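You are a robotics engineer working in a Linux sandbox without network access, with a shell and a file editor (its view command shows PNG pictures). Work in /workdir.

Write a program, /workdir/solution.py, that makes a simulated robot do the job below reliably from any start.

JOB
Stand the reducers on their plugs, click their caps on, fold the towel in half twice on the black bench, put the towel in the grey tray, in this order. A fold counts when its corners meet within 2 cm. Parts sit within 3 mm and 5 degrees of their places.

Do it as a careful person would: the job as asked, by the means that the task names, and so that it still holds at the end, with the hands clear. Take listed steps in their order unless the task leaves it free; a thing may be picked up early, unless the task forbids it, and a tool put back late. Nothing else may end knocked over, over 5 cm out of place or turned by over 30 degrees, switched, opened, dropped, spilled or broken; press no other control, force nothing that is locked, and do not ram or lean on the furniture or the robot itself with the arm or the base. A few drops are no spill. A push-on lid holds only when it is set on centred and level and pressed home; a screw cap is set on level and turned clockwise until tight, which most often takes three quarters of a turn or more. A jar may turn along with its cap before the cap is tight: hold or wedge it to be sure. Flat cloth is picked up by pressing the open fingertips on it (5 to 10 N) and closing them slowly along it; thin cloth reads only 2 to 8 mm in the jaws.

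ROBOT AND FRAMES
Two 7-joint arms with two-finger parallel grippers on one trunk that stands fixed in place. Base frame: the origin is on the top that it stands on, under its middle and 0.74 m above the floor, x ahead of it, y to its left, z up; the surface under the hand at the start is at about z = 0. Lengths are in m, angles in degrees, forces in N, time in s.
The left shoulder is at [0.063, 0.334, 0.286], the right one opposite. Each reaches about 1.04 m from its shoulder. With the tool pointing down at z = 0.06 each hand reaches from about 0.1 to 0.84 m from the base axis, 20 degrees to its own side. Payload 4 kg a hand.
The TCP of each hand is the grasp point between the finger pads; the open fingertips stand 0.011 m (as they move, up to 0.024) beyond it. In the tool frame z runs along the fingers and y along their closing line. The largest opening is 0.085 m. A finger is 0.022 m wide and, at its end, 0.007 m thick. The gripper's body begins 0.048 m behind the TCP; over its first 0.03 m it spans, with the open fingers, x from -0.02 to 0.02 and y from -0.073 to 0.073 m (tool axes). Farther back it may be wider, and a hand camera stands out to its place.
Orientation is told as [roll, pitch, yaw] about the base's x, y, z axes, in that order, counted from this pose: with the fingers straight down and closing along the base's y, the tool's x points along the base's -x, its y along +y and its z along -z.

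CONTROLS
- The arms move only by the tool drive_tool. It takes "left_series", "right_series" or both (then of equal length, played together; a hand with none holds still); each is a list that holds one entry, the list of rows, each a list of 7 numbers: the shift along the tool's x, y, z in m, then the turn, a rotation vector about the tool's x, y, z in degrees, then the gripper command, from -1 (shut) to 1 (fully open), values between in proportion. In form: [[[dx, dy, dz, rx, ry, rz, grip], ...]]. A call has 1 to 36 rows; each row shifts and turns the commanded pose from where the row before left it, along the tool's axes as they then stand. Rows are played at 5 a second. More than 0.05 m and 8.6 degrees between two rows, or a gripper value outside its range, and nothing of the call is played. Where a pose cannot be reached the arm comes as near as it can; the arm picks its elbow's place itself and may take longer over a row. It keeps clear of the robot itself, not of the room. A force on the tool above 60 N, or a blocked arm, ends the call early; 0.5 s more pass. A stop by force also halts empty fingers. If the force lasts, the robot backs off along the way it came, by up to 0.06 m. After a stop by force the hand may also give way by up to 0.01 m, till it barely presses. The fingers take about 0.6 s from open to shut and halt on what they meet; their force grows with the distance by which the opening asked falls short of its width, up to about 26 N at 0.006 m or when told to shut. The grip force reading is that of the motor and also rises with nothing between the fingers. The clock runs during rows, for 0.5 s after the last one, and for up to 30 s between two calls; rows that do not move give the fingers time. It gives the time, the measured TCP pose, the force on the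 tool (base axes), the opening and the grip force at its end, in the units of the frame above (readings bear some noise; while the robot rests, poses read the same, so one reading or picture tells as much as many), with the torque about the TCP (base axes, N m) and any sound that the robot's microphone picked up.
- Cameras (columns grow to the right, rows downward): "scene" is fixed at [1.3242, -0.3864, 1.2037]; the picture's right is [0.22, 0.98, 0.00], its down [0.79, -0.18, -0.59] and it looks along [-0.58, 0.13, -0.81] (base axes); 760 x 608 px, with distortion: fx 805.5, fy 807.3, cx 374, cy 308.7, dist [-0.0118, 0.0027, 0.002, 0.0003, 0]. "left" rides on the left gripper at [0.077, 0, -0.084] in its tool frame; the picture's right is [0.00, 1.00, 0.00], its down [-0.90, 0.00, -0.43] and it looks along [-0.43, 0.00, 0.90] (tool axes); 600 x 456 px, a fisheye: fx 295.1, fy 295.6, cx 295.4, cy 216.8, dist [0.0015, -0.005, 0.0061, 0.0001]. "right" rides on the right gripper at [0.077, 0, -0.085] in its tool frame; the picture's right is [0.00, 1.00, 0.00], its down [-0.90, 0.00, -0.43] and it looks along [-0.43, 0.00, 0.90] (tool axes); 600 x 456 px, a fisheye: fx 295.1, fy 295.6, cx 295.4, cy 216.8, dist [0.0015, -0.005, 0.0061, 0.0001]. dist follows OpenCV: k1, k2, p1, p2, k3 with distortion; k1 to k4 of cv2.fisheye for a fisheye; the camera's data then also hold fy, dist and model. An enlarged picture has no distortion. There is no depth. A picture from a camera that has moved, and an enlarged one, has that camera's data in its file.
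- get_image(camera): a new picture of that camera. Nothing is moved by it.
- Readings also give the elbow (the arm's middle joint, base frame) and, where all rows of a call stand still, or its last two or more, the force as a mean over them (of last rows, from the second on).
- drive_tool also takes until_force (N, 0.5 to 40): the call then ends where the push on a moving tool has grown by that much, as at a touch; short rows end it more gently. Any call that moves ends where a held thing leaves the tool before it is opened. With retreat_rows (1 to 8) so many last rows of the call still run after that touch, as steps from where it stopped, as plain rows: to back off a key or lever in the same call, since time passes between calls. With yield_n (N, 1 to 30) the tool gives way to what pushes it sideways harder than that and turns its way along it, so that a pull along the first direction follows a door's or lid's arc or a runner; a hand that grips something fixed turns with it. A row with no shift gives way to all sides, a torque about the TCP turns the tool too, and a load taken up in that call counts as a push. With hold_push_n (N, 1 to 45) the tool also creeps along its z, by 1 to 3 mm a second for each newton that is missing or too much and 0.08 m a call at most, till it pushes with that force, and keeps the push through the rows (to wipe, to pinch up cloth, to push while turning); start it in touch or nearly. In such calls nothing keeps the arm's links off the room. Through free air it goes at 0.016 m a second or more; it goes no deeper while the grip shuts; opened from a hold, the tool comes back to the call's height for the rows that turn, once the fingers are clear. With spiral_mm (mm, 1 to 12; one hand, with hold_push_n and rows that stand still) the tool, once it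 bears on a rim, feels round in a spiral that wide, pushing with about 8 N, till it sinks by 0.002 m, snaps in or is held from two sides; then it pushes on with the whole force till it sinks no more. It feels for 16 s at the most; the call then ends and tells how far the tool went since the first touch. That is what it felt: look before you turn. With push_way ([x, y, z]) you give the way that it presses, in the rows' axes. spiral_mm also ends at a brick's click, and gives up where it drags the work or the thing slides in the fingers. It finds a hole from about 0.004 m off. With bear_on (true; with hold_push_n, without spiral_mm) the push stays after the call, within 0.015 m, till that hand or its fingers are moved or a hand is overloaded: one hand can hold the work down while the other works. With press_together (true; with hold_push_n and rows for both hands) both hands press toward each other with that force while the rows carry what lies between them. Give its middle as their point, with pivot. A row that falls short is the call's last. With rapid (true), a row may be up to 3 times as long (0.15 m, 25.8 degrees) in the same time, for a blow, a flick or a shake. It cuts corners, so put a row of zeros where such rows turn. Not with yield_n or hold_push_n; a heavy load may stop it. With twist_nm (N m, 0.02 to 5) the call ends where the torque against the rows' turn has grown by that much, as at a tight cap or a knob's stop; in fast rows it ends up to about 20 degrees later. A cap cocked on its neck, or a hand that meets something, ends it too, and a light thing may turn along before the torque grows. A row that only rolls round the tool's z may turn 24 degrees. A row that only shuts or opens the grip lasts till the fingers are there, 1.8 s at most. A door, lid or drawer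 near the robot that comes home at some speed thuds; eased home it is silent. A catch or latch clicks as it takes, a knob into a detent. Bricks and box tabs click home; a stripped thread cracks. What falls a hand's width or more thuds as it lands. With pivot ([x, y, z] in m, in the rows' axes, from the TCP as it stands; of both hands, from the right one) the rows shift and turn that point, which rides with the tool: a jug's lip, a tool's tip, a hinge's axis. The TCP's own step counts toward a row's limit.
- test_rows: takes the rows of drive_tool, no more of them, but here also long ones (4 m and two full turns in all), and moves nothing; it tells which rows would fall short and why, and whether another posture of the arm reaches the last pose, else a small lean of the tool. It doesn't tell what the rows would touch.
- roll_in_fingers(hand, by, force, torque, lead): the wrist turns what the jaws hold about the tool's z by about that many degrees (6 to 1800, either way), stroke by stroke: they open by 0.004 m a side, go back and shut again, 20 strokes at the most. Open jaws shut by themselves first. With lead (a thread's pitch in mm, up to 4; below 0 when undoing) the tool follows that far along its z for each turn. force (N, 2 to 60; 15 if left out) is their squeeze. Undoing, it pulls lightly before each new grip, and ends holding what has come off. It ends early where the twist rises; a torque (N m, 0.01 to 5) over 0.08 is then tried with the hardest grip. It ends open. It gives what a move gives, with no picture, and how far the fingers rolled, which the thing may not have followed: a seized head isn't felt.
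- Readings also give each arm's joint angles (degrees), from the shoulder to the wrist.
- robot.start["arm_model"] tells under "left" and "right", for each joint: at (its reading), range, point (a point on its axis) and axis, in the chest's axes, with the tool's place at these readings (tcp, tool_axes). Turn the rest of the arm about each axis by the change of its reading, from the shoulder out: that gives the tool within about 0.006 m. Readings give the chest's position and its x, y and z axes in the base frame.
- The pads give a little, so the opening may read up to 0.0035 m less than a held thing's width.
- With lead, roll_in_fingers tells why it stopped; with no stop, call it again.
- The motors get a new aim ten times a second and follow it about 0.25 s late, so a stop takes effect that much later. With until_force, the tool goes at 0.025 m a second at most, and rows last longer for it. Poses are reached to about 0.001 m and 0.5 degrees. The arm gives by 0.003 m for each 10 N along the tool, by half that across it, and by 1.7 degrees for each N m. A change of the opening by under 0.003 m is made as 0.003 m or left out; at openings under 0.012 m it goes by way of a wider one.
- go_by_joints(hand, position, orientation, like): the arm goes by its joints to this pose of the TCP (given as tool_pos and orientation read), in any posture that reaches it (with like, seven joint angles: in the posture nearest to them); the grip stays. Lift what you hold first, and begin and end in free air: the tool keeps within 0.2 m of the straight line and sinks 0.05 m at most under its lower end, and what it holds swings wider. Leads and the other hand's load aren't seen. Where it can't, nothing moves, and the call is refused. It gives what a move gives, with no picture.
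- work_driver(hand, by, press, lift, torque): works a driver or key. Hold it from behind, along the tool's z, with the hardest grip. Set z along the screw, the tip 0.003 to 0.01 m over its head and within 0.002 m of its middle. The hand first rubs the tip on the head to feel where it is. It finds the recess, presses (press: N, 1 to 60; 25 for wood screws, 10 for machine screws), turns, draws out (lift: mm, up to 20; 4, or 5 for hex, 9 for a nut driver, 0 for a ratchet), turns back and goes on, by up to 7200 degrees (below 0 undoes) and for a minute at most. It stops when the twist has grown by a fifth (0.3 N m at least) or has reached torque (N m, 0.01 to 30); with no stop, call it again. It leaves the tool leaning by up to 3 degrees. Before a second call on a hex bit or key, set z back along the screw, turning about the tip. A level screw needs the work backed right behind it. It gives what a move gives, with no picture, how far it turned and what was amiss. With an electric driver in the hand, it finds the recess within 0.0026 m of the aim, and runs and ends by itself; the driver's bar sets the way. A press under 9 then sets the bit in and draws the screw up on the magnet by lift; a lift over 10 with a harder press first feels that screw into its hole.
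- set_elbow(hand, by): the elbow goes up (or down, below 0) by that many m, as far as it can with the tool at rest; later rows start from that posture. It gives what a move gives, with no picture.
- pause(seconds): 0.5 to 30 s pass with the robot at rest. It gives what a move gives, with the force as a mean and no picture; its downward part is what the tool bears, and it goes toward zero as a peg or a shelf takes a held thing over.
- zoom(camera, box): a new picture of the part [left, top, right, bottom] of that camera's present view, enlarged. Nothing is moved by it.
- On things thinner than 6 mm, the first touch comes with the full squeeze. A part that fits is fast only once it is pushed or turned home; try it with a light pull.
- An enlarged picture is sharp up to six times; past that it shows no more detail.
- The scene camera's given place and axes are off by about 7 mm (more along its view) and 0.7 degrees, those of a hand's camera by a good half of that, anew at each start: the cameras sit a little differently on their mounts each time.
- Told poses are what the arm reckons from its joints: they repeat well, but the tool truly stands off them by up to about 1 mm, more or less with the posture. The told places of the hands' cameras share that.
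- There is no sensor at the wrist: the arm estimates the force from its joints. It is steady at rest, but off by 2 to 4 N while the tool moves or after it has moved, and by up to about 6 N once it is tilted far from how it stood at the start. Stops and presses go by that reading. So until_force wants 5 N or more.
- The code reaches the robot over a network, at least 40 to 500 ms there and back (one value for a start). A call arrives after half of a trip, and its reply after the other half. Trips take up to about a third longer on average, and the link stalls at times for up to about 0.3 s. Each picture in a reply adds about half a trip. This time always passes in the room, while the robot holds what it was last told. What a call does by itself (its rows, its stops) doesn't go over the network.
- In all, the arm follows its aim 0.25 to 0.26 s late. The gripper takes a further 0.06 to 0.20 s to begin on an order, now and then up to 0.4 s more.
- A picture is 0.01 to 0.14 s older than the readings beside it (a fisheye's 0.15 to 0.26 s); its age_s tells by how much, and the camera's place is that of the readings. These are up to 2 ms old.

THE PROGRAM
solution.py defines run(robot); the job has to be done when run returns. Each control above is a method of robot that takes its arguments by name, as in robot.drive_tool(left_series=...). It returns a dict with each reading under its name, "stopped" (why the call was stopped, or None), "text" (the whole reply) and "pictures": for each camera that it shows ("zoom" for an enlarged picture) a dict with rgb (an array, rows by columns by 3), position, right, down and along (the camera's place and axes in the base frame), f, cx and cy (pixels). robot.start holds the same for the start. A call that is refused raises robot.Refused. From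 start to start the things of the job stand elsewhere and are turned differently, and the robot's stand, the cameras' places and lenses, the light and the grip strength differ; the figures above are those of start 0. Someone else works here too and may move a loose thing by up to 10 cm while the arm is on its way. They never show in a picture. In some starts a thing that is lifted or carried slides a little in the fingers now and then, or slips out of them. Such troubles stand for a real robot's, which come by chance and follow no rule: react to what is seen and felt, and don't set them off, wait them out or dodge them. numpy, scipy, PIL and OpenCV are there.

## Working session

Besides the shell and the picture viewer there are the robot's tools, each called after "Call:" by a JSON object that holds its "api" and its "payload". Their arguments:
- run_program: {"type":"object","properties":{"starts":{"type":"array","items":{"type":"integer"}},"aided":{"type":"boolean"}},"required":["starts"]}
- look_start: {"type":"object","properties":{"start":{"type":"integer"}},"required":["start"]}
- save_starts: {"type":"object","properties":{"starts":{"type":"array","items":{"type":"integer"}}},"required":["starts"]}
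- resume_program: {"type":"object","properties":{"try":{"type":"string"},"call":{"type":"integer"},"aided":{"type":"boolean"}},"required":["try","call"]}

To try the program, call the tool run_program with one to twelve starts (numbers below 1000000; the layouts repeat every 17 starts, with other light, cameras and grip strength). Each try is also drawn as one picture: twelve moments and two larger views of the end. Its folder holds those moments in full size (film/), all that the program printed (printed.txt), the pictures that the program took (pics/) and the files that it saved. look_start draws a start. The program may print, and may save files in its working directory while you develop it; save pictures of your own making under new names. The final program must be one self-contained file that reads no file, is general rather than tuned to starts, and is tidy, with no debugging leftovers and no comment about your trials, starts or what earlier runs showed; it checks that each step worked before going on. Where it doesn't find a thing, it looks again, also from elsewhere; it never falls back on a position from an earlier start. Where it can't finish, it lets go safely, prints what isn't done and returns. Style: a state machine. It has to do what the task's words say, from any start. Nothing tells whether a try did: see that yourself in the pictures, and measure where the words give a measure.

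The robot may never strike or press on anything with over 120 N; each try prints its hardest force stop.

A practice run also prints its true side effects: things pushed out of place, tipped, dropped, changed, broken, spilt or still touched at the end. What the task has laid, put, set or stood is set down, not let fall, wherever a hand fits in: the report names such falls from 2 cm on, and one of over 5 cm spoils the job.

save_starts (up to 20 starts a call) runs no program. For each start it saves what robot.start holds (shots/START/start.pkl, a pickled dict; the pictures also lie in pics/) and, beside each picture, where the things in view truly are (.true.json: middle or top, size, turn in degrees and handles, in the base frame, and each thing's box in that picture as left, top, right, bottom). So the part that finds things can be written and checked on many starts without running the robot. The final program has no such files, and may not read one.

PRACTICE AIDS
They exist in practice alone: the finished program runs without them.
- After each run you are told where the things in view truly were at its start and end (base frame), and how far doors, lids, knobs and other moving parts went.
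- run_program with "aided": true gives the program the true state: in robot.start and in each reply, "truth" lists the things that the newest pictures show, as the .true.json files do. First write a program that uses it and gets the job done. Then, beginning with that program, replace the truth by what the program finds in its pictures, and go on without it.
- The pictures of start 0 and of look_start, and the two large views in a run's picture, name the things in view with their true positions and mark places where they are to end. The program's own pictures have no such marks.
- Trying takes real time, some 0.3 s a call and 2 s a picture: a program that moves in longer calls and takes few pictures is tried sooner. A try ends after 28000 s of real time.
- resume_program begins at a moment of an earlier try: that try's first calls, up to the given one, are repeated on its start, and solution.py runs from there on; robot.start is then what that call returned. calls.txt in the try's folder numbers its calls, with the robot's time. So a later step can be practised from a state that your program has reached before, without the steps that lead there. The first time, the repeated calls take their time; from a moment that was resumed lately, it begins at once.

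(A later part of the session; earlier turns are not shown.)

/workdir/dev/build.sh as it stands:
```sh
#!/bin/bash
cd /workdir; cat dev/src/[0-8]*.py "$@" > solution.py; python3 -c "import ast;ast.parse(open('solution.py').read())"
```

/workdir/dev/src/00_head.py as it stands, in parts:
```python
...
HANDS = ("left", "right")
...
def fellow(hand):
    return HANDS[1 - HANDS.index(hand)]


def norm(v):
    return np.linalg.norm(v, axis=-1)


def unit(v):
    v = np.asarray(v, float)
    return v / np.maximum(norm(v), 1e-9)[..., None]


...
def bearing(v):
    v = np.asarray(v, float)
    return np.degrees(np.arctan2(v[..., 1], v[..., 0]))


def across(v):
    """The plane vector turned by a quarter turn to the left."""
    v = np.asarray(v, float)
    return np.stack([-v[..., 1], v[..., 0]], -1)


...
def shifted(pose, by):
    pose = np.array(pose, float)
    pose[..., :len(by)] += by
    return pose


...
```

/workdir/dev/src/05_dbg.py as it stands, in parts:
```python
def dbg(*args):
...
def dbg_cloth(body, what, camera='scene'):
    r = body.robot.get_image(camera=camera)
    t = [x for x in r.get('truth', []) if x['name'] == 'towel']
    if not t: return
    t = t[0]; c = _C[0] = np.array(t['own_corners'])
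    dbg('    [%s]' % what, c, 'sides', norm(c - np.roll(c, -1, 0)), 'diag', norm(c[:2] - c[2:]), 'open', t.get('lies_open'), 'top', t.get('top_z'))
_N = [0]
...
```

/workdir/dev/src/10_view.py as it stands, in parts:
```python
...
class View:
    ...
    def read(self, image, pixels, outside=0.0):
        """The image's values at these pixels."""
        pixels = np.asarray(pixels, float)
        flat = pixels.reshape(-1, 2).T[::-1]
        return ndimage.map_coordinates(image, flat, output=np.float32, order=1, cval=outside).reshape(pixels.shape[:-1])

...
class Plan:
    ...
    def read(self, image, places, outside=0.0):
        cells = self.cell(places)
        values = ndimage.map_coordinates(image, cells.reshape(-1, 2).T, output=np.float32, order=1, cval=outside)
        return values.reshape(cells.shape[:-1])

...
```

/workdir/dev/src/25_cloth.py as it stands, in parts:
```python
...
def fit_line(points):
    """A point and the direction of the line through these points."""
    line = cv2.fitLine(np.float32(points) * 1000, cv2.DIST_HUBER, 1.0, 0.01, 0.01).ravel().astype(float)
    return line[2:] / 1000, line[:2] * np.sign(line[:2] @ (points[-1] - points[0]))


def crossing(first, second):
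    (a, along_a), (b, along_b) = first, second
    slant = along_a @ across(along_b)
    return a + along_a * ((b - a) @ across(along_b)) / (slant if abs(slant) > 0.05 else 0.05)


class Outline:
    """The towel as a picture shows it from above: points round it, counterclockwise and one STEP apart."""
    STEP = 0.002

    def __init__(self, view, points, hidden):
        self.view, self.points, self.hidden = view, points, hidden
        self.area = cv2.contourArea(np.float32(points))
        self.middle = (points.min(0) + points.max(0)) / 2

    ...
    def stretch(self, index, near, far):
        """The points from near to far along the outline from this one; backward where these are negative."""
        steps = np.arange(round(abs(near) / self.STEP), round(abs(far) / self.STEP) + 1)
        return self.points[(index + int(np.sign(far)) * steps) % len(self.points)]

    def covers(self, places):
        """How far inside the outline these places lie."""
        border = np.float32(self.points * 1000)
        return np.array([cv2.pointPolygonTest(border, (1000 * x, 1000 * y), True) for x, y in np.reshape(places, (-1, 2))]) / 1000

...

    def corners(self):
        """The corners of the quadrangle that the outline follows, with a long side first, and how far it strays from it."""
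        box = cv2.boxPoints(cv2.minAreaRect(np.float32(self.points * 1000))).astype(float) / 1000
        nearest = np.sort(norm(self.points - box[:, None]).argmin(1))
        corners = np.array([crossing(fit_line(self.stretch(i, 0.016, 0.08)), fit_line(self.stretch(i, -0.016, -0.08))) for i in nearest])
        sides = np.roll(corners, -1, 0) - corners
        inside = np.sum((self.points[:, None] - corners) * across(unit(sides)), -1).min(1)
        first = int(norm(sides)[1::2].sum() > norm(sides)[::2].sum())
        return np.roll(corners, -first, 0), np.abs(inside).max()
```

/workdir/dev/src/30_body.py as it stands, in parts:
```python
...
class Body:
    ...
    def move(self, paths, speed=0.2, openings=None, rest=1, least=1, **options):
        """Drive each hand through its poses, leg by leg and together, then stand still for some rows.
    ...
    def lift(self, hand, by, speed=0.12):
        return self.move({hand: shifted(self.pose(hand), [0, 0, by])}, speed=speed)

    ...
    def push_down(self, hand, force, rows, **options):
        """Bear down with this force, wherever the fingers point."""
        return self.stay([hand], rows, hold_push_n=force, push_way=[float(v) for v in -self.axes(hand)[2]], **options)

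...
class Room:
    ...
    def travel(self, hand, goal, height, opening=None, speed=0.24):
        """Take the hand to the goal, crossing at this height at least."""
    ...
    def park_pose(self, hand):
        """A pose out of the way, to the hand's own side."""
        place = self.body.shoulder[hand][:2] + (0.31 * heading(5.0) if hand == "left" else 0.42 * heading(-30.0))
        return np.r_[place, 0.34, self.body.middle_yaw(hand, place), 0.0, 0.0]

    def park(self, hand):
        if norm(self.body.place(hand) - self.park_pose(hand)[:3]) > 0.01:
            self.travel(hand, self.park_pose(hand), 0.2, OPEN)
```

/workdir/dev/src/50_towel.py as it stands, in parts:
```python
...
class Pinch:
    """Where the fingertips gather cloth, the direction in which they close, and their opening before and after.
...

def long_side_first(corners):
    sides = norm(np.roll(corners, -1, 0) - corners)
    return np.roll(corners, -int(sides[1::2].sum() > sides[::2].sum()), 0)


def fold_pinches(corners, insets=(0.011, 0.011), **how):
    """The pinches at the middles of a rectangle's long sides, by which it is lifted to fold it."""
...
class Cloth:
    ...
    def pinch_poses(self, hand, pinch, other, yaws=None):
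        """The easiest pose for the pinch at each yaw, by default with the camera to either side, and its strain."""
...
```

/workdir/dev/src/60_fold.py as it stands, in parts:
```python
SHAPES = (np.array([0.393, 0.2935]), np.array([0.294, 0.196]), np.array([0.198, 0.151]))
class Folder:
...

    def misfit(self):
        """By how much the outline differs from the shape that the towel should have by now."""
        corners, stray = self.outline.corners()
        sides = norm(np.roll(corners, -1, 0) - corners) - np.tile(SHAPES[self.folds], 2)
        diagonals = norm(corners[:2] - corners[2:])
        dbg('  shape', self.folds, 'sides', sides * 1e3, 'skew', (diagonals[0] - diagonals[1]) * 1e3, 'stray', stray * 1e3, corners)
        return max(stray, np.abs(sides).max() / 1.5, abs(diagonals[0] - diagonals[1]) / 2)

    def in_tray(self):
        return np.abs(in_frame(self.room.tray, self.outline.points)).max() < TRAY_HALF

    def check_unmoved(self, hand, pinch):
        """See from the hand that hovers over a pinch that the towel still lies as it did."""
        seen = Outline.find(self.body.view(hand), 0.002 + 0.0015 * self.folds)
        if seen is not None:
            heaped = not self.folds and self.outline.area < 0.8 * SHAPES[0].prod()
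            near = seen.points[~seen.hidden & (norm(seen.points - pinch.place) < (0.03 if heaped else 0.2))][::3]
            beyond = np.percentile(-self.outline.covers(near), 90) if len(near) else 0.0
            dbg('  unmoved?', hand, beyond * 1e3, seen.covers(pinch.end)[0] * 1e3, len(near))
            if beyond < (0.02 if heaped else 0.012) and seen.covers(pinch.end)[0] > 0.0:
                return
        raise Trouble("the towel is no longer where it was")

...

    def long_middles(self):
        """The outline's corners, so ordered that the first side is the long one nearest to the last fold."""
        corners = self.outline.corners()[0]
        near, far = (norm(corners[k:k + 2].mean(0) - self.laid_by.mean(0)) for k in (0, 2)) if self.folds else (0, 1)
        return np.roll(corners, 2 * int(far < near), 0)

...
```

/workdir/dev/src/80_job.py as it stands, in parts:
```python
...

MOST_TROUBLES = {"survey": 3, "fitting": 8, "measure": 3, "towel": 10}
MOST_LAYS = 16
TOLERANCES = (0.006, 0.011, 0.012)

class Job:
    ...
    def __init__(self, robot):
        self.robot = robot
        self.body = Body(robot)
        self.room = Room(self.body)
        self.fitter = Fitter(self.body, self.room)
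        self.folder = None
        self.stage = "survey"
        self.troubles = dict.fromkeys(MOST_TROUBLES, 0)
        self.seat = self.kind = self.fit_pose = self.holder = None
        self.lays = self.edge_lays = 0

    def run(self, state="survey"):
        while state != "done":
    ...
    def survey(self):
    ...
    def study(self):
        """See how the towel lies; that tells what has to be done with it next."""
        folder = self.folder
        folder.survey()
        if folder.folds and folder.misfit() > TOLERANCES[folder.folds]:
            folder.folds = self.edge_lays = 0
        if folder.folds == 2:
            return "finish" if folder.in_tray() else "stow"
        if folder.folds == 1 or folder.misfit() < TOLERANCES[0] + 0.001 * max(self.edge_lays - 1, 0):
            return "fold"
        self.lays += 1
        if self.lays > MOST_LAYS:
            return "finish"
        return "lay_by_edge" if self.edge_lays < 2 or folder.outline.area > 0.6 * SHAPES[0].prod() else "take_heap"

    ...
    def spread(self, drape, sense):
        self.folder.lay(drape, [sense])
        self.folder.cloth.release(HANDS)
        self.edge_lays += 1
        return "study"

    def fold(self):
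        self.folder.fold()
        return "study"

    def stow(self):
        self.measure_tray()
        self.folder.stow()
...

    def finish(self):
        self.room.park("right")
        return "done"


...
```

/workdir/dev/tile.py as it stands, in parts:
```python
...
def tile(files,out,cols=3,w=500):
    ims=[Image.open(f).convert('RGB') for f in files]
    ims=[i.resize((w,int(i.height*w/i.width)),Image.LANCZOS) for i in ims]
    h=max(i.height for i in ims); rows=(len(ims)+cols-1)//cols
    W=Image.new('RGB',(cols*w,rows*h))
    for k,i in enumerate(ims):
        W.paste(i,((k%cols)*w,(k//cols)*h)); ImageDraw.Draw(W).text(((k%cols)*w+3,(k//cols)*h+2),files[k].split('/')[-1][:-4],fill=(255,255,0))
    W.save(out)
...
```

View /workdir/view/t.png

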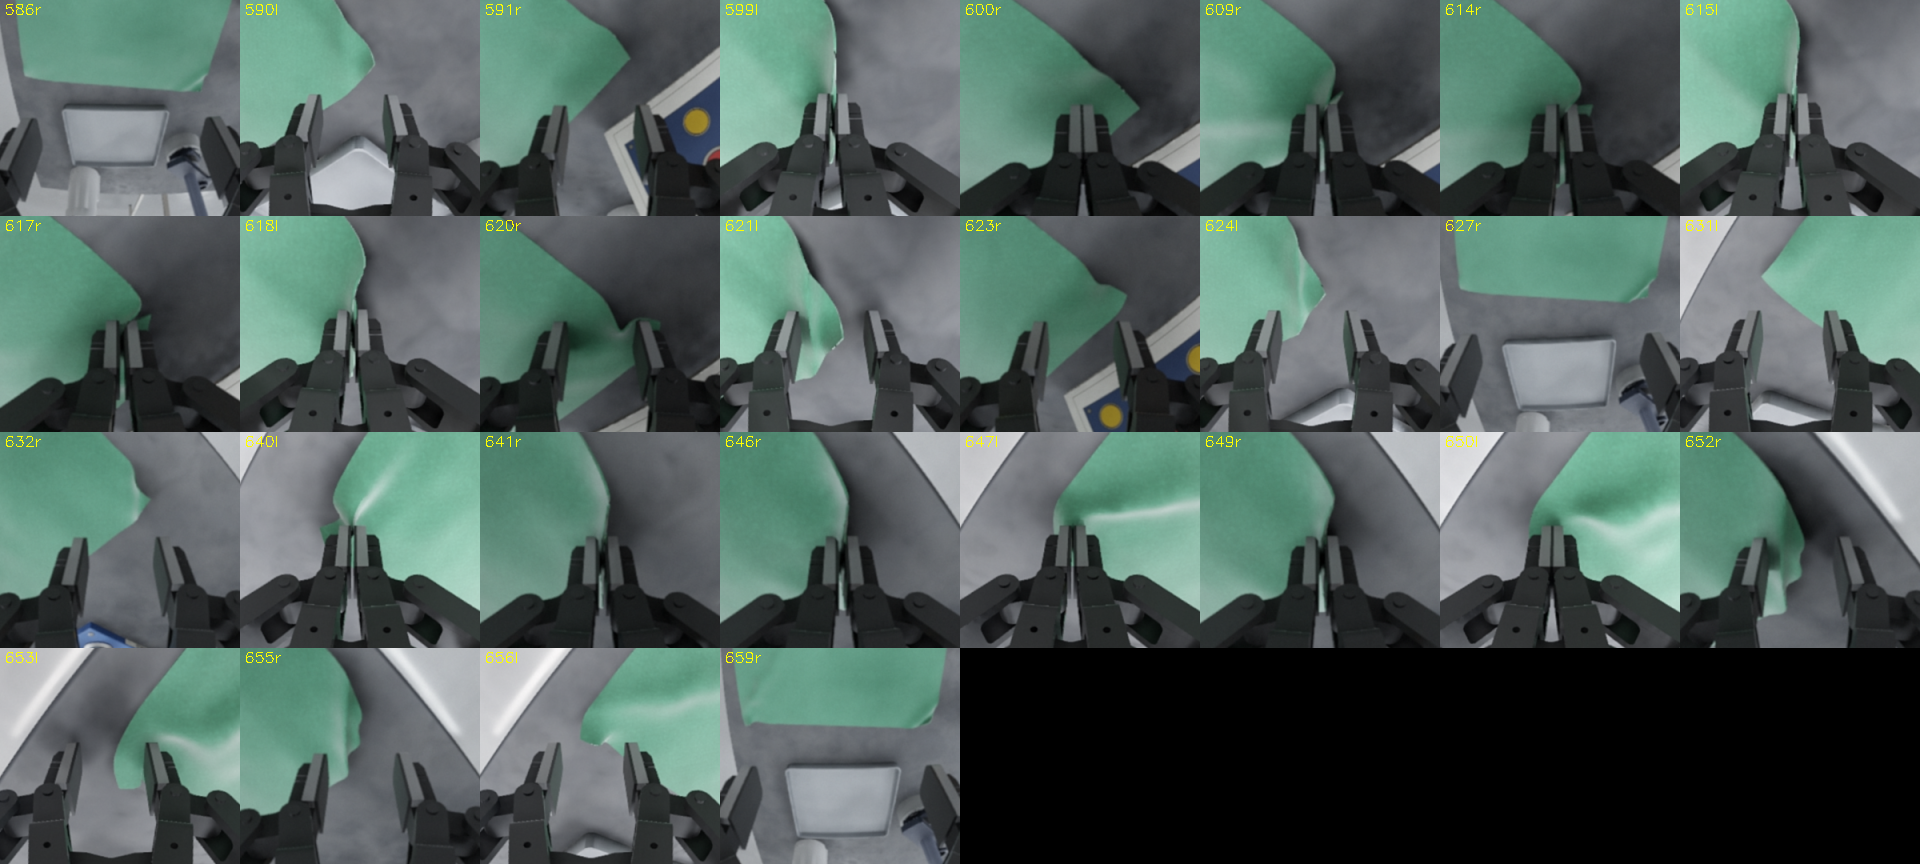

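```bash
cd /workdir; python3 - <<'EOF'
p='dev/src/25_cloth.py'; s=open(p).read()
a=s.index('    def corners(self):')
s=s[:a]+'''    def quadrangle(self):
        """The corners of the quadrangle that the outline follows, with a long side first, and how far its sides stray from it."""
        corners = cv2.boxPoints(cv2.minAreaRect(np.float32(self.points * 1000))).astype(float) / 1000
        for _ in range(2):
            ends = np.sort(norm(self.points - corners[:, None]).argmin(1))
            lengths = (np.roll(ends, -1) - ends) % len(self.points) * self.STEP
            sides = [self.stretch(end, min(0.026, length / 3), max(length - 0.026, 2 * length / 3, self.STEP)) for end, length in zip(ends, lengths)]
            lines = [fit_line(side) for side in sides]
            corners = np.array([crossing(lines[k - 1], lines[k]) for k in range(4)])
        stray = max(np.abs((side - point) @ across(along)).max() for side, (point, along) in zip(sides, lines))
        return long_side_first(corners), stray
'''
s=s.replace('''class Outline:''','''def long_side_first(corners):
    sides = norm(np.roll(corners, -1, 0) - corners)
    return np.roll(corners, -int(sides[1::2].sum() > sides[::2].sum()), 0)


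class Outline:''')
open(p,'w').write(s)

p='dev/src/50_towel.py'; s=open(p).read()
s=s.replace('''def long_side_first(corners):
    sides = norm(np.roll(corners, -1, 0) - corners)
    return np.roll(corners, -int(sides[1::2].sum() > sides[::2].sum()), 0)


''','')
open(p,'w').write(s)

p='dev/src/60_fold.py'; s=open(p).read()
a=s.index('    def misfit(self):'); b=s.index('    def in_tray')
s=s[:a]+'''    def misfit(self):
        """By how much the outline's sides differ from those that the towel should have by now, and how blunt each corner is."""
        corners, stray = self.outline.quadrangle()
        sides = norm(np.roll(corners, -1, 0) - corners) - np.tile(SHAPES[self.folds], 2)
        diagonals = norm(corners[:2] - corners[2:])
        blunt = -self.outline.covers(corners)
        dbg('  shape', self.folds, 'sides', sides * 1e3, 'skew', (diagonals[0] - diagonals[1]) * 1e3, 'stray', stray * 1e3, 'blunt', blunt * 1e3, corners)
        return max(stray, np.abs(sides).max() / 1.5, abs(diagonals[0] - diagonals[1]) / 2), blunt

'''+s[b:]
s=s.replace("np.percentile(-self.outline.covers(near), 90)","np.percentile(-self.outline.covers(near), 75)")
s=s.replace("self.outline.corners()[0]","self.outline.quadrangle()[0]")
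s=s.replace('''    def long_middles(self):''','''    def smooth(self, which):
        """Stroke these corners of the towel outward, just over the cloth, and press them flat."""
        body, room, strokes = self.body, self.room, []
        corners, level = self.long_middles(), 0.002 + 0.002 * 2 ** self.folds
        for k in which:
            inward = unit(unit(corners[k - 1] - corners[k]) + unit(corners[(k + 1) % 4] - corners[k]))
            press = Pinch(corners[k] + 0.01 * inward, bearing(inward), opening=0.0, level=level)
            options = [(strain, hand, pose) for hand in HANDS for pose, strain in self.cloth.pinch_poses(hand, press, room.park_pose(fellow(hand)))]
            strain, hand, pose = min(options, key=lambda option: option[0] + 6 * (option[1] == "left"))
            dbg('  stroke', k, hand, strain, pose)
            if strain < 100:
                strokes.append((hand, shifted(pose, 0.055 * inward), pose))
        for hand, start, end in sorted(strokes, key=lambda stroke: stroke[0], reverse=True):
            room.park(fellow(hand))
            room.travel(hand, shifted(start, [0, 0, 0.03]), 0.07, 0.0)
            body.move({hand: [start, end]}, speed=0.06, rest=0)
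            body.push_down(hand, 8.0, 4)
            body.lift(hand, 0.04)
        dbg_cloth(body, 'smoothed')

    def long_middles(self):''')
open(p,'w').write(s)

p='dev/src/80_job.py'; s=open(p).read()
a=s.index('        if folder.folds and folder.misfit()'); b=s.index('        self.lays += 1\n')
s=s[:a]+'''        misfit, blunt = folder.misfit()
        if folder.folds and misfit > TOLERANCES[folder.folds]:
            folder.folds = self.edge_lays = 0
            misfit, blunt = folder.misfit()
        if folder.folds == 2:
            return "finish" if folder.in_tray() else "stow"
        if folder.folds == 1:
            return "fold"
        patience = 0.001 * max(self.edge_lays - 1, 0)
        if misfit < TOLERANCES[0] + patience and self.smoothed and blunt.max() < 0.011 + patience:
            return "fold"
        if misfit < 2 * TOLERANCES[0] + patience and blunt.max() < 0.04 and not self.smoothed:
            return "smooth"
'''+s[b:]
s=s.replace('''        self.edge_lays += 1
        return "study"
''','''        self.edge_lays += 1
        self.smoothed = False
        return "study"

    def smooth(self):
        self.folder.smooth(range(4))
        self.smoothed = True
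        return "study"
''')
s=s.replace("self.lays = self.edge_lays = 0\n","self.lays = self.edge_lays = 0\n        self.smoothed = False\n")
s=s.replace('''    def finish(self):
''','''    def finish(self):
        if self.folder.folds == 2:
            self.folder.smooth([2, 3]); self.folder.survey(); self.folder.misfit()
''')
s=s.replace("TOLERANCES = (0.006, 0.011, 0.012)","TOLERANCES = (0.007, 0.014, 0.016)").replace("MOST_LAYS = 16","MOST_LAYS = 8").replace('"towel": 10','"towel": 4')
open(p,'w').write(s)

p='dev/src/05_dbg.py'; s=open(p).read()
s=s.replace("'top', t.get('top_z'))","'top', t.get('top_z'), 'MAX %.0f %.0f' % (1e3 * norm(c[:, None] - c).max(), 1e3 * norm(c[:, None, :2] - c[:, :2]).max()))")
open(p,'w').write(s)
EOF
cat > dev/summ.py <<'EOF'
import sys,glob,re,numpy as np
for R in sorted(glob.glob('/workdir/runs/%s_*'%sys.argv[1]),key=lambda r:int(r.split('start')[-1])):
    try: L=open(R+'/dbg.txt').read().split('\n')
    except: continue
    print('#####',R.split('/')[-1]); out=''; on=False
    for l in L:
        if l.startswith('== study'): on=True
        if l.startswith('TROUBLE'): out+=' !!'+l[8:75].strip()+'!!'
        if not on: continue
        if l.startswith('== '):
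            w=l.split()
            if w[1]=='study': print(out) if out.strip() else 0; out='%5s'%w[2]
            else: out+=' >'+w[1].replace('lay_by_','')
        elif '[survey]' in l:
            c=np.array([float(x) for x in re.findall(r'-?\d+\.\d+',l.split('sides')[0])]).reshape(4,3); s=np.linalg.norm(c-np.roll(c,-1,0),axis=1)*1e3
            out+=' z'+','.join('%.0f'%(z*1e3) for z in c[:,2])+' s'+','.join('%.0f'%v for v in s)
            if s.max()<60: out+=' MAX'+l.split('MAX')[1]
        elif l.startswith('  outline'): w=l.split(); out+=' #%s a%.2f'%(w[1],float(w[3]))+(' hid' if w[5]!='0' else '')
        elif l.startswith('  shape'):
            v=[float(x) for x in re.findall(r'-?\d+\.\d+',l)]
            if max(map(abs,v[:4]))<30: out+=' [%s: %s sk%.0f st%.0f bl %s]'%(l.split()[1],','.join('%.0f'%x for x in v[:4]),v[4],v[5],','.join('%.0f'%x for x in v[6:10]))
        elif l.startswith('  pinched'): out+=' p'+'/'.join('%.1f'%float(x) for x in re.findall(r'\d+\.\d+',l))
    print(out)
    try: print(open(R+'/printed.txt').read()[-400:].strip()) if open(R+'/printed.txt').read().strip() else 0
    except: pass
EOF
./dev/build.sh; python3 dev/summ.py 054 | head -14
```

```text
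##### 054_start0
  395 z10,1,23,1 s90,103,133,188 #1 a0.28 >edge >take_heap p3.3 >diagonal #2 a0.61 hid p2.1 >neighbour #3 a0.57 p0.0 p2.1
  494 z1,1,23,1 s283,363,236,362 #4 a0.98 >edge p0.0/2.1 p0.0 p2.4
  556 z1,1,13,1 s276,379,242,298 #5 a0.96 >edge p2.7/2.4
  604 z10,3,1,1 s276,337,279,305 #6 a0.90 >edge p2.4/2.1
  654 z10,13,1,1 s282,379,269,379 #7 a1.02 [0: -0,-2,4,-0 sk4 st13 bl 0,-0,1,-0] >edge p2.1/2.4
  698 z9,11,1,1 s279,382,278,384 #8 a1.01 [0: 2,2,1,3 sk7 st12 bl 0,-0,1,-0] >edge p2.7/2.4
  748 z4,12,8,1 s283,379,272,384 #9 a1.01 [0: 2,-6,2,3 sk3 st12 bl 0,-0,1,-0] >edge p2.1/2.4
  790 z22,11,8,19 s273,305,276,331 #10 a0.92 >edge p2.7/2.1
  836 z1,7,21,23 s284,372,257,375 #11 a1.01 [0: -2,3,-2,-3 sk-1 st12 bl 0,-0,1,-0] >fold p2.4/2.4
  875 z2,1,16,25 s278,26,269,34 #12 a0.51 [1: 3,3,6,1 sk-2 st6 bl 0,-0,1,-0] >fold !!fold the towel is no longer where it was None!! >put_down
  905 z2,1,16,25 s278,26,269,34 #13 a0.51 [1: 4,2,5,0 sk-2 st6 bl 0,-0,1,-0] >fold !!fold the towel is no longer where it was None!! >put_down
  933 z2,1,16,25 s278,26,269,34 #14 a0.51 [1: 3,2,5,1 sk-2 st6 bl 0,-0,1,-0] >fold !!fold the towel is no longer where it was None!! >put_down
  960 z2,1,16,25 s278,26,269,34 #15 a0.51 [1: 3,3,5,1 sk-2 st6 bl 0,-0,1,-0] >fold !!fold the towel is no longer where it was None!! >put_down
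```

Call:
{"api": "run_program", "payload": {"starts": [0,2,4,5,6,8,9,12], "aided": true}}

```text
start 0: the program ran to its end; ended at 1268 s after 721 calls; force stops 0; side effects: none; picture: runs/059_start0/film.png
truly, at the start (base frame, m): large reducer middle [0.805, -0.401, 0.023], turned -83.0 degrees; large reducer middle [0.718, -0.228, 0.023], turned -55.0 degrees; large reducer middle [0.387, -0.254, 0.023], turned -158.0 degrees; small reducer middle [0.684, -0.306, 0.02], turned 96.0 degrees; small reducer middle [0.812, -0.285, 0.02], turned -21.0 degrees; small reducer middle [0.52, 0.029, 0.02], turned -91.0 degrees; red dust cap middle [0.512, -0.146, 0.006], turned -63.0 degrees; red dust cap middle [0.616, -0.102, 0.006], turned 61.0 degrees; red dust cap middle [0.555, -0.222, 0.006], turned 106.0 degrees; yellow dust cap middle [0.495, -0.305, 0.006], turned 42.0 degrees; yellow dust cap middle [0.421, 0.016, 0.006], turned 32.0 degrees; yellow dust cap middle [0.446, 0.079, 0.006], turned 170.0 degrees; towel middle [0.345, -0.087, 0.021], its own corners [[0.435, -0.16, 0.01], [0.35, -0.189, 0.001], [0.306, -0.098, 0.023], [0.37, 0.016, 0.001]], 27% lying open; black bench top [0.341, -0.225, 0.0], turned 135.0 degrees; towel tray top [0.153, 0.121, 0.004], turned 139.0 degrees; fittings leaflet middle [0.32, -0.529, 0.133], turned 127.0 degrees
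truly, at the end (base frame, m): large reducer middle [0.647, -0.485, 0.035], turned -92.0 degrees; large reducer middle [0.541, -0.379, 0.035], turned -62.0 degrees; large reducer middle [0.594, -0.432, 0.035], turned -152.0 degrees; small reducer middle [0.592, -0.328, 0.032], turned 94.0 degrees; small reducer middle [0.697, -0.435, 0.032], turned -15.0 degrees; small reducer middle [0.645, -0.381, 0.032], turned -78.0 degrees; red dust cap middle [0.594, -0.432, 0.054], turned -66.0 degrees; red dust cap middle [0.647, -0.485, 0.054], turned 61.0 degrees; red dust cap middle [0.541, -0.379, 0.054], turned 125.0 degrees; yellow dust cap middle [0.592, -0.328, 0.049], turned 87.0 degrees; yellow dust cap middle [0.697, -0.435, 0.049], turned 21.0 degrees; yellow dust cap middle [0.645, -0.381, 0.049], turned 133.0 degrees; towel middle [0.34, -0.07, 0.006], its own corners [[0.534, -0.066, 0.01], [0.365, 0.116, 0.003], [0.16, -0.206, 0.001], [0.295, -0.092, 0.001]], 52% lying open; black bench top [0.341, -0.225, 0.0], turned 135.0 degrees; towel tray top [0.153, 0.121, 0.004], turned 139.0 degrees; fittings leaflet middle [0.32, -0.529, 0.133], turned 127.0 degrees

start 2: the program ran to its end; ended at 1138 s after 689 calls; force stops 0; side effects: none; picture: runs/059_start2/film.png
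truly, at the start (base frame, m): large reducer middle [0.432, -0.819, 0.023], turned 161.0 degrees; large reducer middle [0.419, -0.666, 0.023], turned 109.0 degrees; large reducer middle [0.509, -0.626, 0.023], turned 140.0 degrees; small reducer middle [0.516, -0.716, 0.02], turned 73.0 degrees; small reducer middle [0.28, -0.871, 0.02], turned 113.0 degrees; small reducer middle [0.468, -0.353, 0.02], turned 176.0 degrees; red dust cap middle [0.412, -0.549, 0.006], turned 81.0 degrees; red dust cap middle [0.482, -0.451, 0.006], turned -28.0 degrees; red dust cap middle [0.259, -0.486, 0.006], turned -171.0 degrees; yellow dust cap middle [0.464, -0.183, 0.006], turned -160.0 degrees; yellow dust cap middle [0.523, -0.52, 0.006], turned -168.0 degrees; yellow dust cap middle [0.325, -0.4, 0.006], turned -142.0 degrees; towel middle [0.225, -0.264, 0.02], its own corners [[0.233, -0.366, 0.004], [0.154, -0.35, 0.001], [0.197, -0.264, 0.032], [0.272, -0.164, 0.001]], 25% lying open; black bench top [0.182, -0.35, 0.0], turned 90.0 degrees; towel tray top [0.298, 0.062, 0.004], turned 116.0 degrees; grey tray middle [0.298, 0.062, 0.013], turned 116.0 degrees
truly, at the end (base frame, m): large reducer middle [0.214, -0.6, 0.035], turned 162.0 degrees; large reducer middle [0.214, -0.675, 0.035], turned 79.0 degrees; large reducer middle [0.214, -0.75, 0.035], turned 141.0 degrees; small reducer middle [0.286, -0.675, 0.032], turned 72.0 degrees; small reducer middle [0.286, -0.6, 0.032], turned 116.0 degrees; small reducer middle [0.286, -0.75, 0.032], turned 177.0 degrees; red dust cap middle [0.214, -0.6, 0.054], turned 79.0 degrees; red dust cap middle [0.214, -0.675, 0.054], turned -33.0 degrees; red dust cap middle [0.214, -0.75, 0.054], turned -167.0 degrees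; yellow dust cap middle [0.286, -0.675, 0.049], turned -177.0 degrees; yellow dust cap middle [0.286, -0.6, 0.049], turned -165.0 degrees; yellow dust cap middle [0.286, -0.75, 0.049], turned -146.0 degrees; towel middle [0.334, -0.26, 0.003], its own corners [[0.434, -0.118, 0.001], [0.165, -0.243, 0.001], [0.157, -0.245, 0.002], [0.415, -0.109, 0.004]], 52% lying open; black bench top [0.182, -0.35, 0.0], turned 90.0 degrees; towel tray top [0.292, 0.083, 0.004], turned 120.0 degrees; grey tray middle [0.292, 0.083, 0.013], turned 120.0 degrees

start 4: the program ran to its end; ended at 342 s after 161 calls; force stops 0; side effects: none; picture: runs/059_start4/film.png
truly, at the start (base frame, m): large reducer middle [0.485, -0.706, 0.023], turned -88.0 degrees; large reducer middle [0.343, -0.394, 0.023], turned -88.0 degrees; large reducer middle [0.354, -0.932, 0.023], turned -69.0 degrees; small reducer middle [0.378, -0.805, 0.02], turned 57.0 degrees; small reducer middle [0.465, -0.438, 0.02], turned -177.0 degrees; small reducer middle [0.471, -0.812, 0.02], turned -19.0 degrees; red dust cap middle [0.451, -0.515, 0.006], turned 131.0 degrees; red dust cap middle [0.479, -0.602, 0.006], turned 121.0 degrees; red dust cap middle [0.22, -0.42, 0.006], turned 87.0 degrees; yellow dust cap middle [0.37, -0.468, 0.006], turned 37.0 degrees; yellow dust cap middle [0.381, -0.279, 0.006], turned -146.0 degrees; yellow dust cap middle [0.454, -0.373, 0.006], turned -59.0 degrees; towel middle [0.26, -0.267, 0.023], its own corners [[0.268, -0.365, 0.008], [0.173, -0.339, 0.001], [0.266, -0.29, 0.039], [0.34, -0.172, 0.004]], 23% lying open; black bench top [0.182, -0.35, 0.0], turned 90.0 degrees; towel tray top [0.295, 0.031, 0.004], turned 99.0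 degrees; grey tray middle [0.295, 0.031, 0.013], turned 99.0 degrees
truly, at the end (base frame, m): large reducer middle [0.443, -0.738, 0.024], turned -113.0 degrees; large reducer middle [0.214, -0.675, 0.035], turned -97.0 degrees; large reducer middle [0.213, -0.6, 0.035], turned -79.0 degrees; small reducer middle [0.378, -0.805, 0.02], turned 57.0 degrees; small reducer middle [0.465, -0.438, 0.02], turned -177.0 degrees; small reducer middle [0.471, -0.812, 0.02], turned -19.0 degrees; red dust cap middle [0.451, -0.515, 0.006], turned 131.0 degrees; red dust cap middle [0.505, -0.6, 0.006], turned 128.0 degrees; red dust cap middle [0.22, -0.42, 0.006], turned 87.0 degrees; yellow dust cap middle [0.37, -0.468, 0.006], turned 37.0 degrees; yellow dust cap middle [0.381, -0.279, 0.006], turned -146.0 degrees; yellow dust cap middle [0.454, -0.373, 0.006], turned -59.0 degrees; towel middle [0.26, -0.267, 0.023], its own corners [[0.268, -0.365, 0.008], [0.173, -0.339, 0.001], [0.266, -0.29, 0.039], [0.34, -0.172, 0.004]], 23% lying open; black bench top [0.182, -0.35, 0.0], turned 90.0 degrees; towel tray top [0.295, 0.031, 0.004], turned 99.0 degrees; fittings leaflet middle [0.033, -0.626, 0.133], turned 78.0 degrees

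start 5: the program ran to its end; ended at 922 s after 608 calls; force stops 0; side effects: glass cloth on the floor; picture: runs/059_start5/film.png
truly, at the start (base frame, m): large reducer middle [0.759, -0.291, 0.023], turned 171.0 degrees; large reducer middle [0.892, -0.407, 0.023], turned -35.0 degrees; large reducer middle [0.658, -0.248, 0.023], turned -140.0 degrees; small reducer middle [0.649, -0.346, 0.02], turned -59.0 degrees; small reducer middle [0.53, -0.133, 0.02], turned 175.0 degrees; small reducer middle [0.674, -0.159, 0.02], turned 57.0 degrees; red dust cap middle [0.756, -0.438, 0.006], turned 154.0 degrees; red dust cap middle [0.435, -0.384, 0.006], turned -51.0 degrees; red dust cap middle [0.486, -0.289, 0.006], turned 137.0 degrees; yellow dust cap middle [0.703, -0.383, 0.006], turned -42.0 degrees; yellow dust cap middle [0.326, -0.28, 0.006], turned 29.0 degrees; yellow dust cap middle [0.424, -0.06, 0.006], turned -86.0 degrees; towel middle [0.314, -0.123, 0.021], its own corners [[0.387, -0.198, 0.008], [0.296, -0.216, 0.001], [0.27, -0.134, 0.039], [0.33, -0.026, 0.002]], 27% lying open; black bench top [0.305, -0.26, 0.0], turned 135.0 degrees; towel tray top [0.177, 0.146, 0.004], turned 131.0 degrees; fittings leaflet middle [0.383, -0.584, 0.133], turned 131.0 degrees
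truly, at the end (base frame, m): large reducer middle [0.558, -0.468, 0.035], turned 168.0 degrees; large reducer middle [0.612, -0.52, 0.035], turned -79.0 degrees; large reducer middle [0.505, -0.414, 0.035], turned 177.0 degrees; small reducer middle [0.556, -0.363, 0.032], turned -53.0 degrees; small reducer middle [0.661, -0.469, 0.032], turned 177.0 degrees; small reducer middle [0.609, -0.416, 0.032], turned 54.0 degrees; red dust cap middle [0.612, -0.52, 0.054], turned 158.0 degrees; red dust cap middle [0.558, -0.468, 0.054], turned -36.0 degrees; red dust cap middle [0.505, -0.414, 0.054], turned 158.0 degrees; yellow dust cap middle [0.556, -0.363, 0.049], turned -65.0 degrees; yellow dust cap middle [0.661, -0.469, 0.049], turned 3.0 degrees; yellow dust cap middle [0.609, -0.416, 0.049], turned -86.0 degrees; towel middle [0.717, -0.007, -0.727], its own corners [[0.645, 0.087, -0.736], [0.666, -0.04, -0.735], [0.627, 0.093, -0.739], [0.844, 0.107, -0.732]], 32% lying open; black bench top [0.305, -0.26, 0.0], turned 135.0 degrees; towel tray top [0.177, 0.146, 0.004], turned 131.0 degrees; grey tray middle [0.177, 0.146, 0.013], turned 131.0 degrees

start 6: the program ran to its end; ended at 689 s after 414 calls; force stops 0; side effects: none; picture: runs/059_start6/film.png
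truly, at the start (base frame, m): large reducer middle [0.386, -0.745, 0.023], turned 88.0 degrees; large reducer middle [0.415, -0.62, 0.023], turned 85.0 degrees; large reducer middle [0.482, -0.485, 0.023], turned 172.0 degrees; small reducer middle [0.438, -0.855, 0.02], turned 174.0 degrees; small reducer middle [0.402, -0.513, 0.02], turned -157.0 degrees; small reducer middle [0.496, -0.842, 0.02], turned -88.0 degrees; red dust cap middle [0.337, -0.411, 0.006], turned 155.0 degrees; red dust cap middle [0.205, -0.477, 0.006], turned 11.0 degrees; red dust cap middle [0.306, -0.492, 0.006], turned 89.0 degrees; yellow dust cap middle [0.504, -0.712, 0.006], turned -13.0 degrees; yellow dust cap middle [0.423, -0.163, 0.006], turned -25.0 degrees; yellow dust cap middle [0.497, -0.613, 0.006], turned 9.0 degrees; towel middle [0.283, -0.255, 0.021], its own corners [[0.295, -0.371, 0.01], [0.214, -0.331, 0.001], [0.247, -0.236, 0.023], [0.373, -0.2, 0.001]], 27% lying open; black bench top [0.182, -0.35, 0.0], turned 90.0 degrees; towel tray top [0.299, 0.037, 0.004], turned 105.0 degrees; grey tray middle [0.299, 0.037, 0.013], turned 105.0 degrees
truly, at the end (base frame, m): large reducer middle [0.214, -0.6, 0.035], turned 86.0 degrees; large reducer middle [0.214, -0.676, 0.035], turned 73.0 degrees; large reducer middle [0.215, -0.75, 0.035], turned 129.0 degrees; small reducer middle [0.286, -0.676, 0.032], turned 135.0 degrees; small reducer middle [0.287, -0.6, 0.032], turned -156.0 degrees; small reducer middle [0.286, -0.75, 0.032], turned -85.0 degrees; red dust cap middle [0.214, -0.676, 0.054], turned 150.0 degrees; red dust cap middle [0.215, -0.75, 0.054], turned 9.0 degrees; red dust cap middle [0.214, -0.6, 0.054], turned 107.0 degrees;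 yellow dust cap middle [0.286, -0.676, 0.049], turned -14.0 degrees; yellow dust cap middle [0.286, -0.75, 0.049], turned -52.0 degrees; yellow dust cap middle [0.287, -0.6, 0.049], turned 7.0 degrees; towel middle [0.307, -0.302, 0.001], its own corners [[0.504, -0.439, 0.004], [0.495, -0.145, 0.001], [0.103, -0.178, 0.001], [0.142, -0.448, 0.018]], 99% lying open; black bench top [0.182, -0.35, 0.0], turned 90.0 degrees; towel tray top [0.299, 0.037, 0.004], turned 105.0 degrees; fittings leaflet middle [0.019, -0.641, 0.133], turned 101.0 degrees

start 8: the program ran to its end; ended at 357 s after 228 calls; force stops 0; side effects: none; picture: runs/059_start8/film.png
truly, at the start (base frame, m): large reducer middle [0.777, -0.325, 0.023], turned 152.0 degrees; large reducer middle [0.894, -0.355, 0.023], turned 1.0 degrees; large reducer middle [0.616, -0.139, 0.023], turned 145.0 degrees; small reducer middle [0.837, -0.441, 0.02], turned -128.0 degrees; small reducer middle [0.613, -0.259, 0.02], turned -155.0 degrees; small reducer middle [0.743, -0.168, 0.02], turned -143.0 degrees; red dust cap middle [0.387, -0.297, 0.006], turned 34.0 degrees; red dust cap middle [0.497, -0.084, 0.006], turned 119.0 degrees; red dust cap middle [0.538, -0.306, 0.006], turned 106.0 degrees; yellow dust cap middle [0.807, -0.238, 0.006], turned -112.0 degrees; yellow dust cap middle [0.48, 0.073, 0.006], turned -41.0 degrees; yellow dust cap middle [0.453, -0.003, 0.006], turned 164.0 degrees; towel middle [0.38, -0.122, 0.021], its own corners [[0.47, -0.195, 0.01], [0.385, -0.224, 0.001], [0.341, -0.134, 0.023], [0.405, -0.019, 0.001]], 27% lying open; black bench top [0.376, -0.26, 0.0], turned 135.0 degrees; towel tray top [0.195, 0.14, 0.004], turned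 163.0 degrees; fittings leaflet middle [0.4, -0.555, 0.133], turned 129.0 degrees
truly, at the end (base frame, m): large reducer middle [0.629, -0.468, 0.035], turned 137.0 degrees; large reducer middle [0.682, -0.52, 0.035], turned -28.0 degrees; large reducer middle [0.576, -0.414, 0.035], turned 145.0 degrees; small reducer middle [0.68, -0.416, 0.032], turned -113.0 degrees; small reducer middle [0.647, -0.201, 0.018], turned 153.0 degrees; small reducer middle [0.626, -0.364, 0.032], turned -145.0 degrees; red dust cap middle [0.387, -0.297, 0.006], turned 34.0 degrees; red dust cap middle [0.497, -0.084, 0.006], turned 119.0 degrees; red dust cap middle [0.538, -0.306, 0.006], turned 106.0 degrees; yellow dust cap middle [0.807, -0.238, 0.006], turned -112.0 degrees; yellow dust cap middle [0.48, 0.073, 0.006], turned -41.0 degrees; yellow dust cap middle [0.453, -0.003, 0.006], turned 164.0 degrees; towel middle [0.38, -0.122, 0.021], its own corners [[0.47, -0.195, 0.01], [0.385, -0.224, 0.001], [0.341, -0.134, 0.023], [0.405, -0.019, 0.001]], 27% lying open; black bench top [0.376, -0.26, 0.0], turned 135.0 degrees; towel tray top [0.195, 0.14, 0.004], turned 163.0 degrees; grey tray middle [0.195, 0.14, 0.013], turned 163.0 degrees

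start 9: the program ran to its end; ended at 881 s after 577 calls; force stops 0; side effects: none; picture: runs/059_start9/film.png
truly, at the start (base frame, m): large reducer middle [0.53, -0.609, 0.023], turned -95.0 degrees; large reducer middle [0.415, -0.693, 0.023], turned -45.0 degrees; large reducer middle [0.389, -0.52, 0.023], turned -172.0 degrees; small reducer middle [0.404, -0.6, 0.02], turned -39.0 degrees; small reducer middle [0.384, -0.806, 0.02], turned -73.0 degrees; small reducer middle [0.451, -0.317, 0.02], turned -92.0 degrees; red dust cap middle [0.419, -0.197, 0.006], turned -65.0 degrees; red dust cap middle [0.461, -0.799, 0.006], turned 67.0 degrees; red dust cap middle [0.23, -0.438, 0.006], turned -131.0 degrees; yellow dust cap middle [0.408, -0.434, 0.006], turned -147.0 degrees; yellow dust cap middle [0.308, -0.486, 0.006], turned -8.0 degrees; yellow dust cap middle [0.39, -0.346, 0.006], turned -103.0 degrees; towel middle [0.261, -0.285, 0.022], its own corners [[0.268, -0.388, 0.006], [0.189, -0.345, 0.001], [0.216, -0.27, 0.03], [0.358, -0.211, 0.001]], 28% lying open; black bench top [0.182, -0.35, 0.0], turned 90.0 degrees; towel tray top [0.29, 0.07, 0.004], turned 60.0 degrees; grey tray middle [0.29, 0.07, 0.013], turned 60.0 degrees
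truly, at the end (base frame, m): large reducer middle [0.215, -0.751, 0.035], turned -97.0 degrees; large reducer middle [0.214, -0.601, 0.035], turned -45.0 degrees; large reducer middle [0.215, -0.676, 0.035], turned -171.0 degrees; small reducer middle [0.286, -0.6, 0.032], turned -37.0 degrees; small reducer middle [0.286, -0.676, 0.032], turned -82.0 degrees; small reducer middle [0.287, -0.75, 0.032], turned -133.0 degrees; red dust cap middle [0.215, -0.676, 0.054], turned -121.0 degrees; red dust cap middle [0.213, -0.601, 0.055], turned 64.0 degrees; red dust cap middle [0.215, -0.751, 0.054], turned -132.0 degrees; yellow dust cap middle [0.286, -0.6, 0.049], turned -151.0 degrees; yellow dust cap middle [0.287, -0.75, 0.049], turned -8.0 degrees; yellow dust cap middle [0.286, -0.676, 0.049], turned -104.0 degrees; towel middle [0.223, -0.128, 0.018], its own corners [[0.271, 0.027, 0.005], [0.152, -0.148, 0.004], [0.281, -0.218, 0.023], [0.215, -0.063, 0.001]], 27% lying open; black bench top [0.182, -0.35, 0.0], turned 90.0 degrees; towel tray top [0.287, 0.074, 0.004], turned 61.0 degrees; grey tray middle [0.287, 0.074, 0.013], turned 61.0 degrees

start 12: the program ran to its end; ended at 958 s after 496 calls; force stops 0; side effects: none; picture: runs/059_start12/film.png
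truly, at the start (base frame, m): large reducer middle [0.925, -0.378, 0.023], turned -19.0 degrees; large reducer middle [0.635, -0.263, 0.023], turned -96.0 degrees; large reducer middle [0.851, -0.576, 0.023], turned 171.0 degrees; small reducer middle [0.805, -0.334, 0.02], turned 123.0 degrees; small reducer middle [0.698, -0.334, 0.02], turned 152.0 degrees; small reducer middle [0.744, -0.252, 0.02], turned -8.0 degrees; red dust cap middle [0.531, -0.154, 0.006], turned 104.0 degrees; red dust cap middle [0.641, -0.137, 0.006], turned -164.0 degrees; red dust cap middle [0.492, -0.262, 0.006], turned -25.0 degrees; yellow dust cap middle [0.442, -0.321, 0.006], turned 96.0 degrees; yellow dust cap middle [0.45, 0.047, 0.006], turned -153.0 degrees; yellow dust cap middle [0.559, -0.03, 0.006], turned -150.0 degrees; towel middle [0.38, -0.122, 0.021], its own corners [[0.47, -0.195, 0.01], [0.385, -0.224, 0.001], [0.341, -0.134, 0.023], [0.405, -0.019, 0.001]], 27% lying open; black bench top [0.376, -0.26, 0.0], turned 135.0 degrees; towel tray top [0.233, 0.138, 0.004], turned 119.0 degrees; fittings leaflet middle [0.393, -0.534, 0.133], turned 148.0 degrees
truly, at the end (base frame, m): large reducer middle [0.682, -0.521, 0.035], turned -62.0 degrees; large reducer middle [0.576, -0.414, 0.035], turned -98.0 degrees; large reducer middle [0.629, -0.467, 0.035], turned 144.0 degrees; small reducer middle [0.732, -0.469, 0.032], turned 128.0 degrees; small reducer middle [0.627, -0.364, 0.032], turned 149.0 degrees; small reducer middle [0.68, -0.416, 0.032], turned -7.0 degrees; red dust cap middle [0.629, -0.467, 0.054], turned 99.0 degrees; red dust cap middle [0.576, -0.414, 0.054], turned -169.0 degrees; red dust cap middle [0.682, -0.521, 0.055],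 turned -29.0 degrees; yellow dust cap middle [0.627, -0.364, 0.049], turned 98.0 degrees; yellow dust cap middle [0.732, -0.469, 0.049], turned -143.0 degrees; yellow dust cap middle [0.68, -0.416, 0.049], turned -152.0 degrees; towel middle [0.377, -0.163, 0.001], its own corners [[0.559, 0.003, 0.001], [0.581, -0.286, 0.019], [0.199, -0.322, 0.001], [0.17, -0.04, 0.013]], 100% lying open; black bench top [0.376, -0.26, 0.0], turned 135.0 degrees; towel tray top [0.229, 0.142, 0.004], turned 120.0 degrees; grey tray middle [0.229, 0.142, 0.013], turned 120.0 degrees
```

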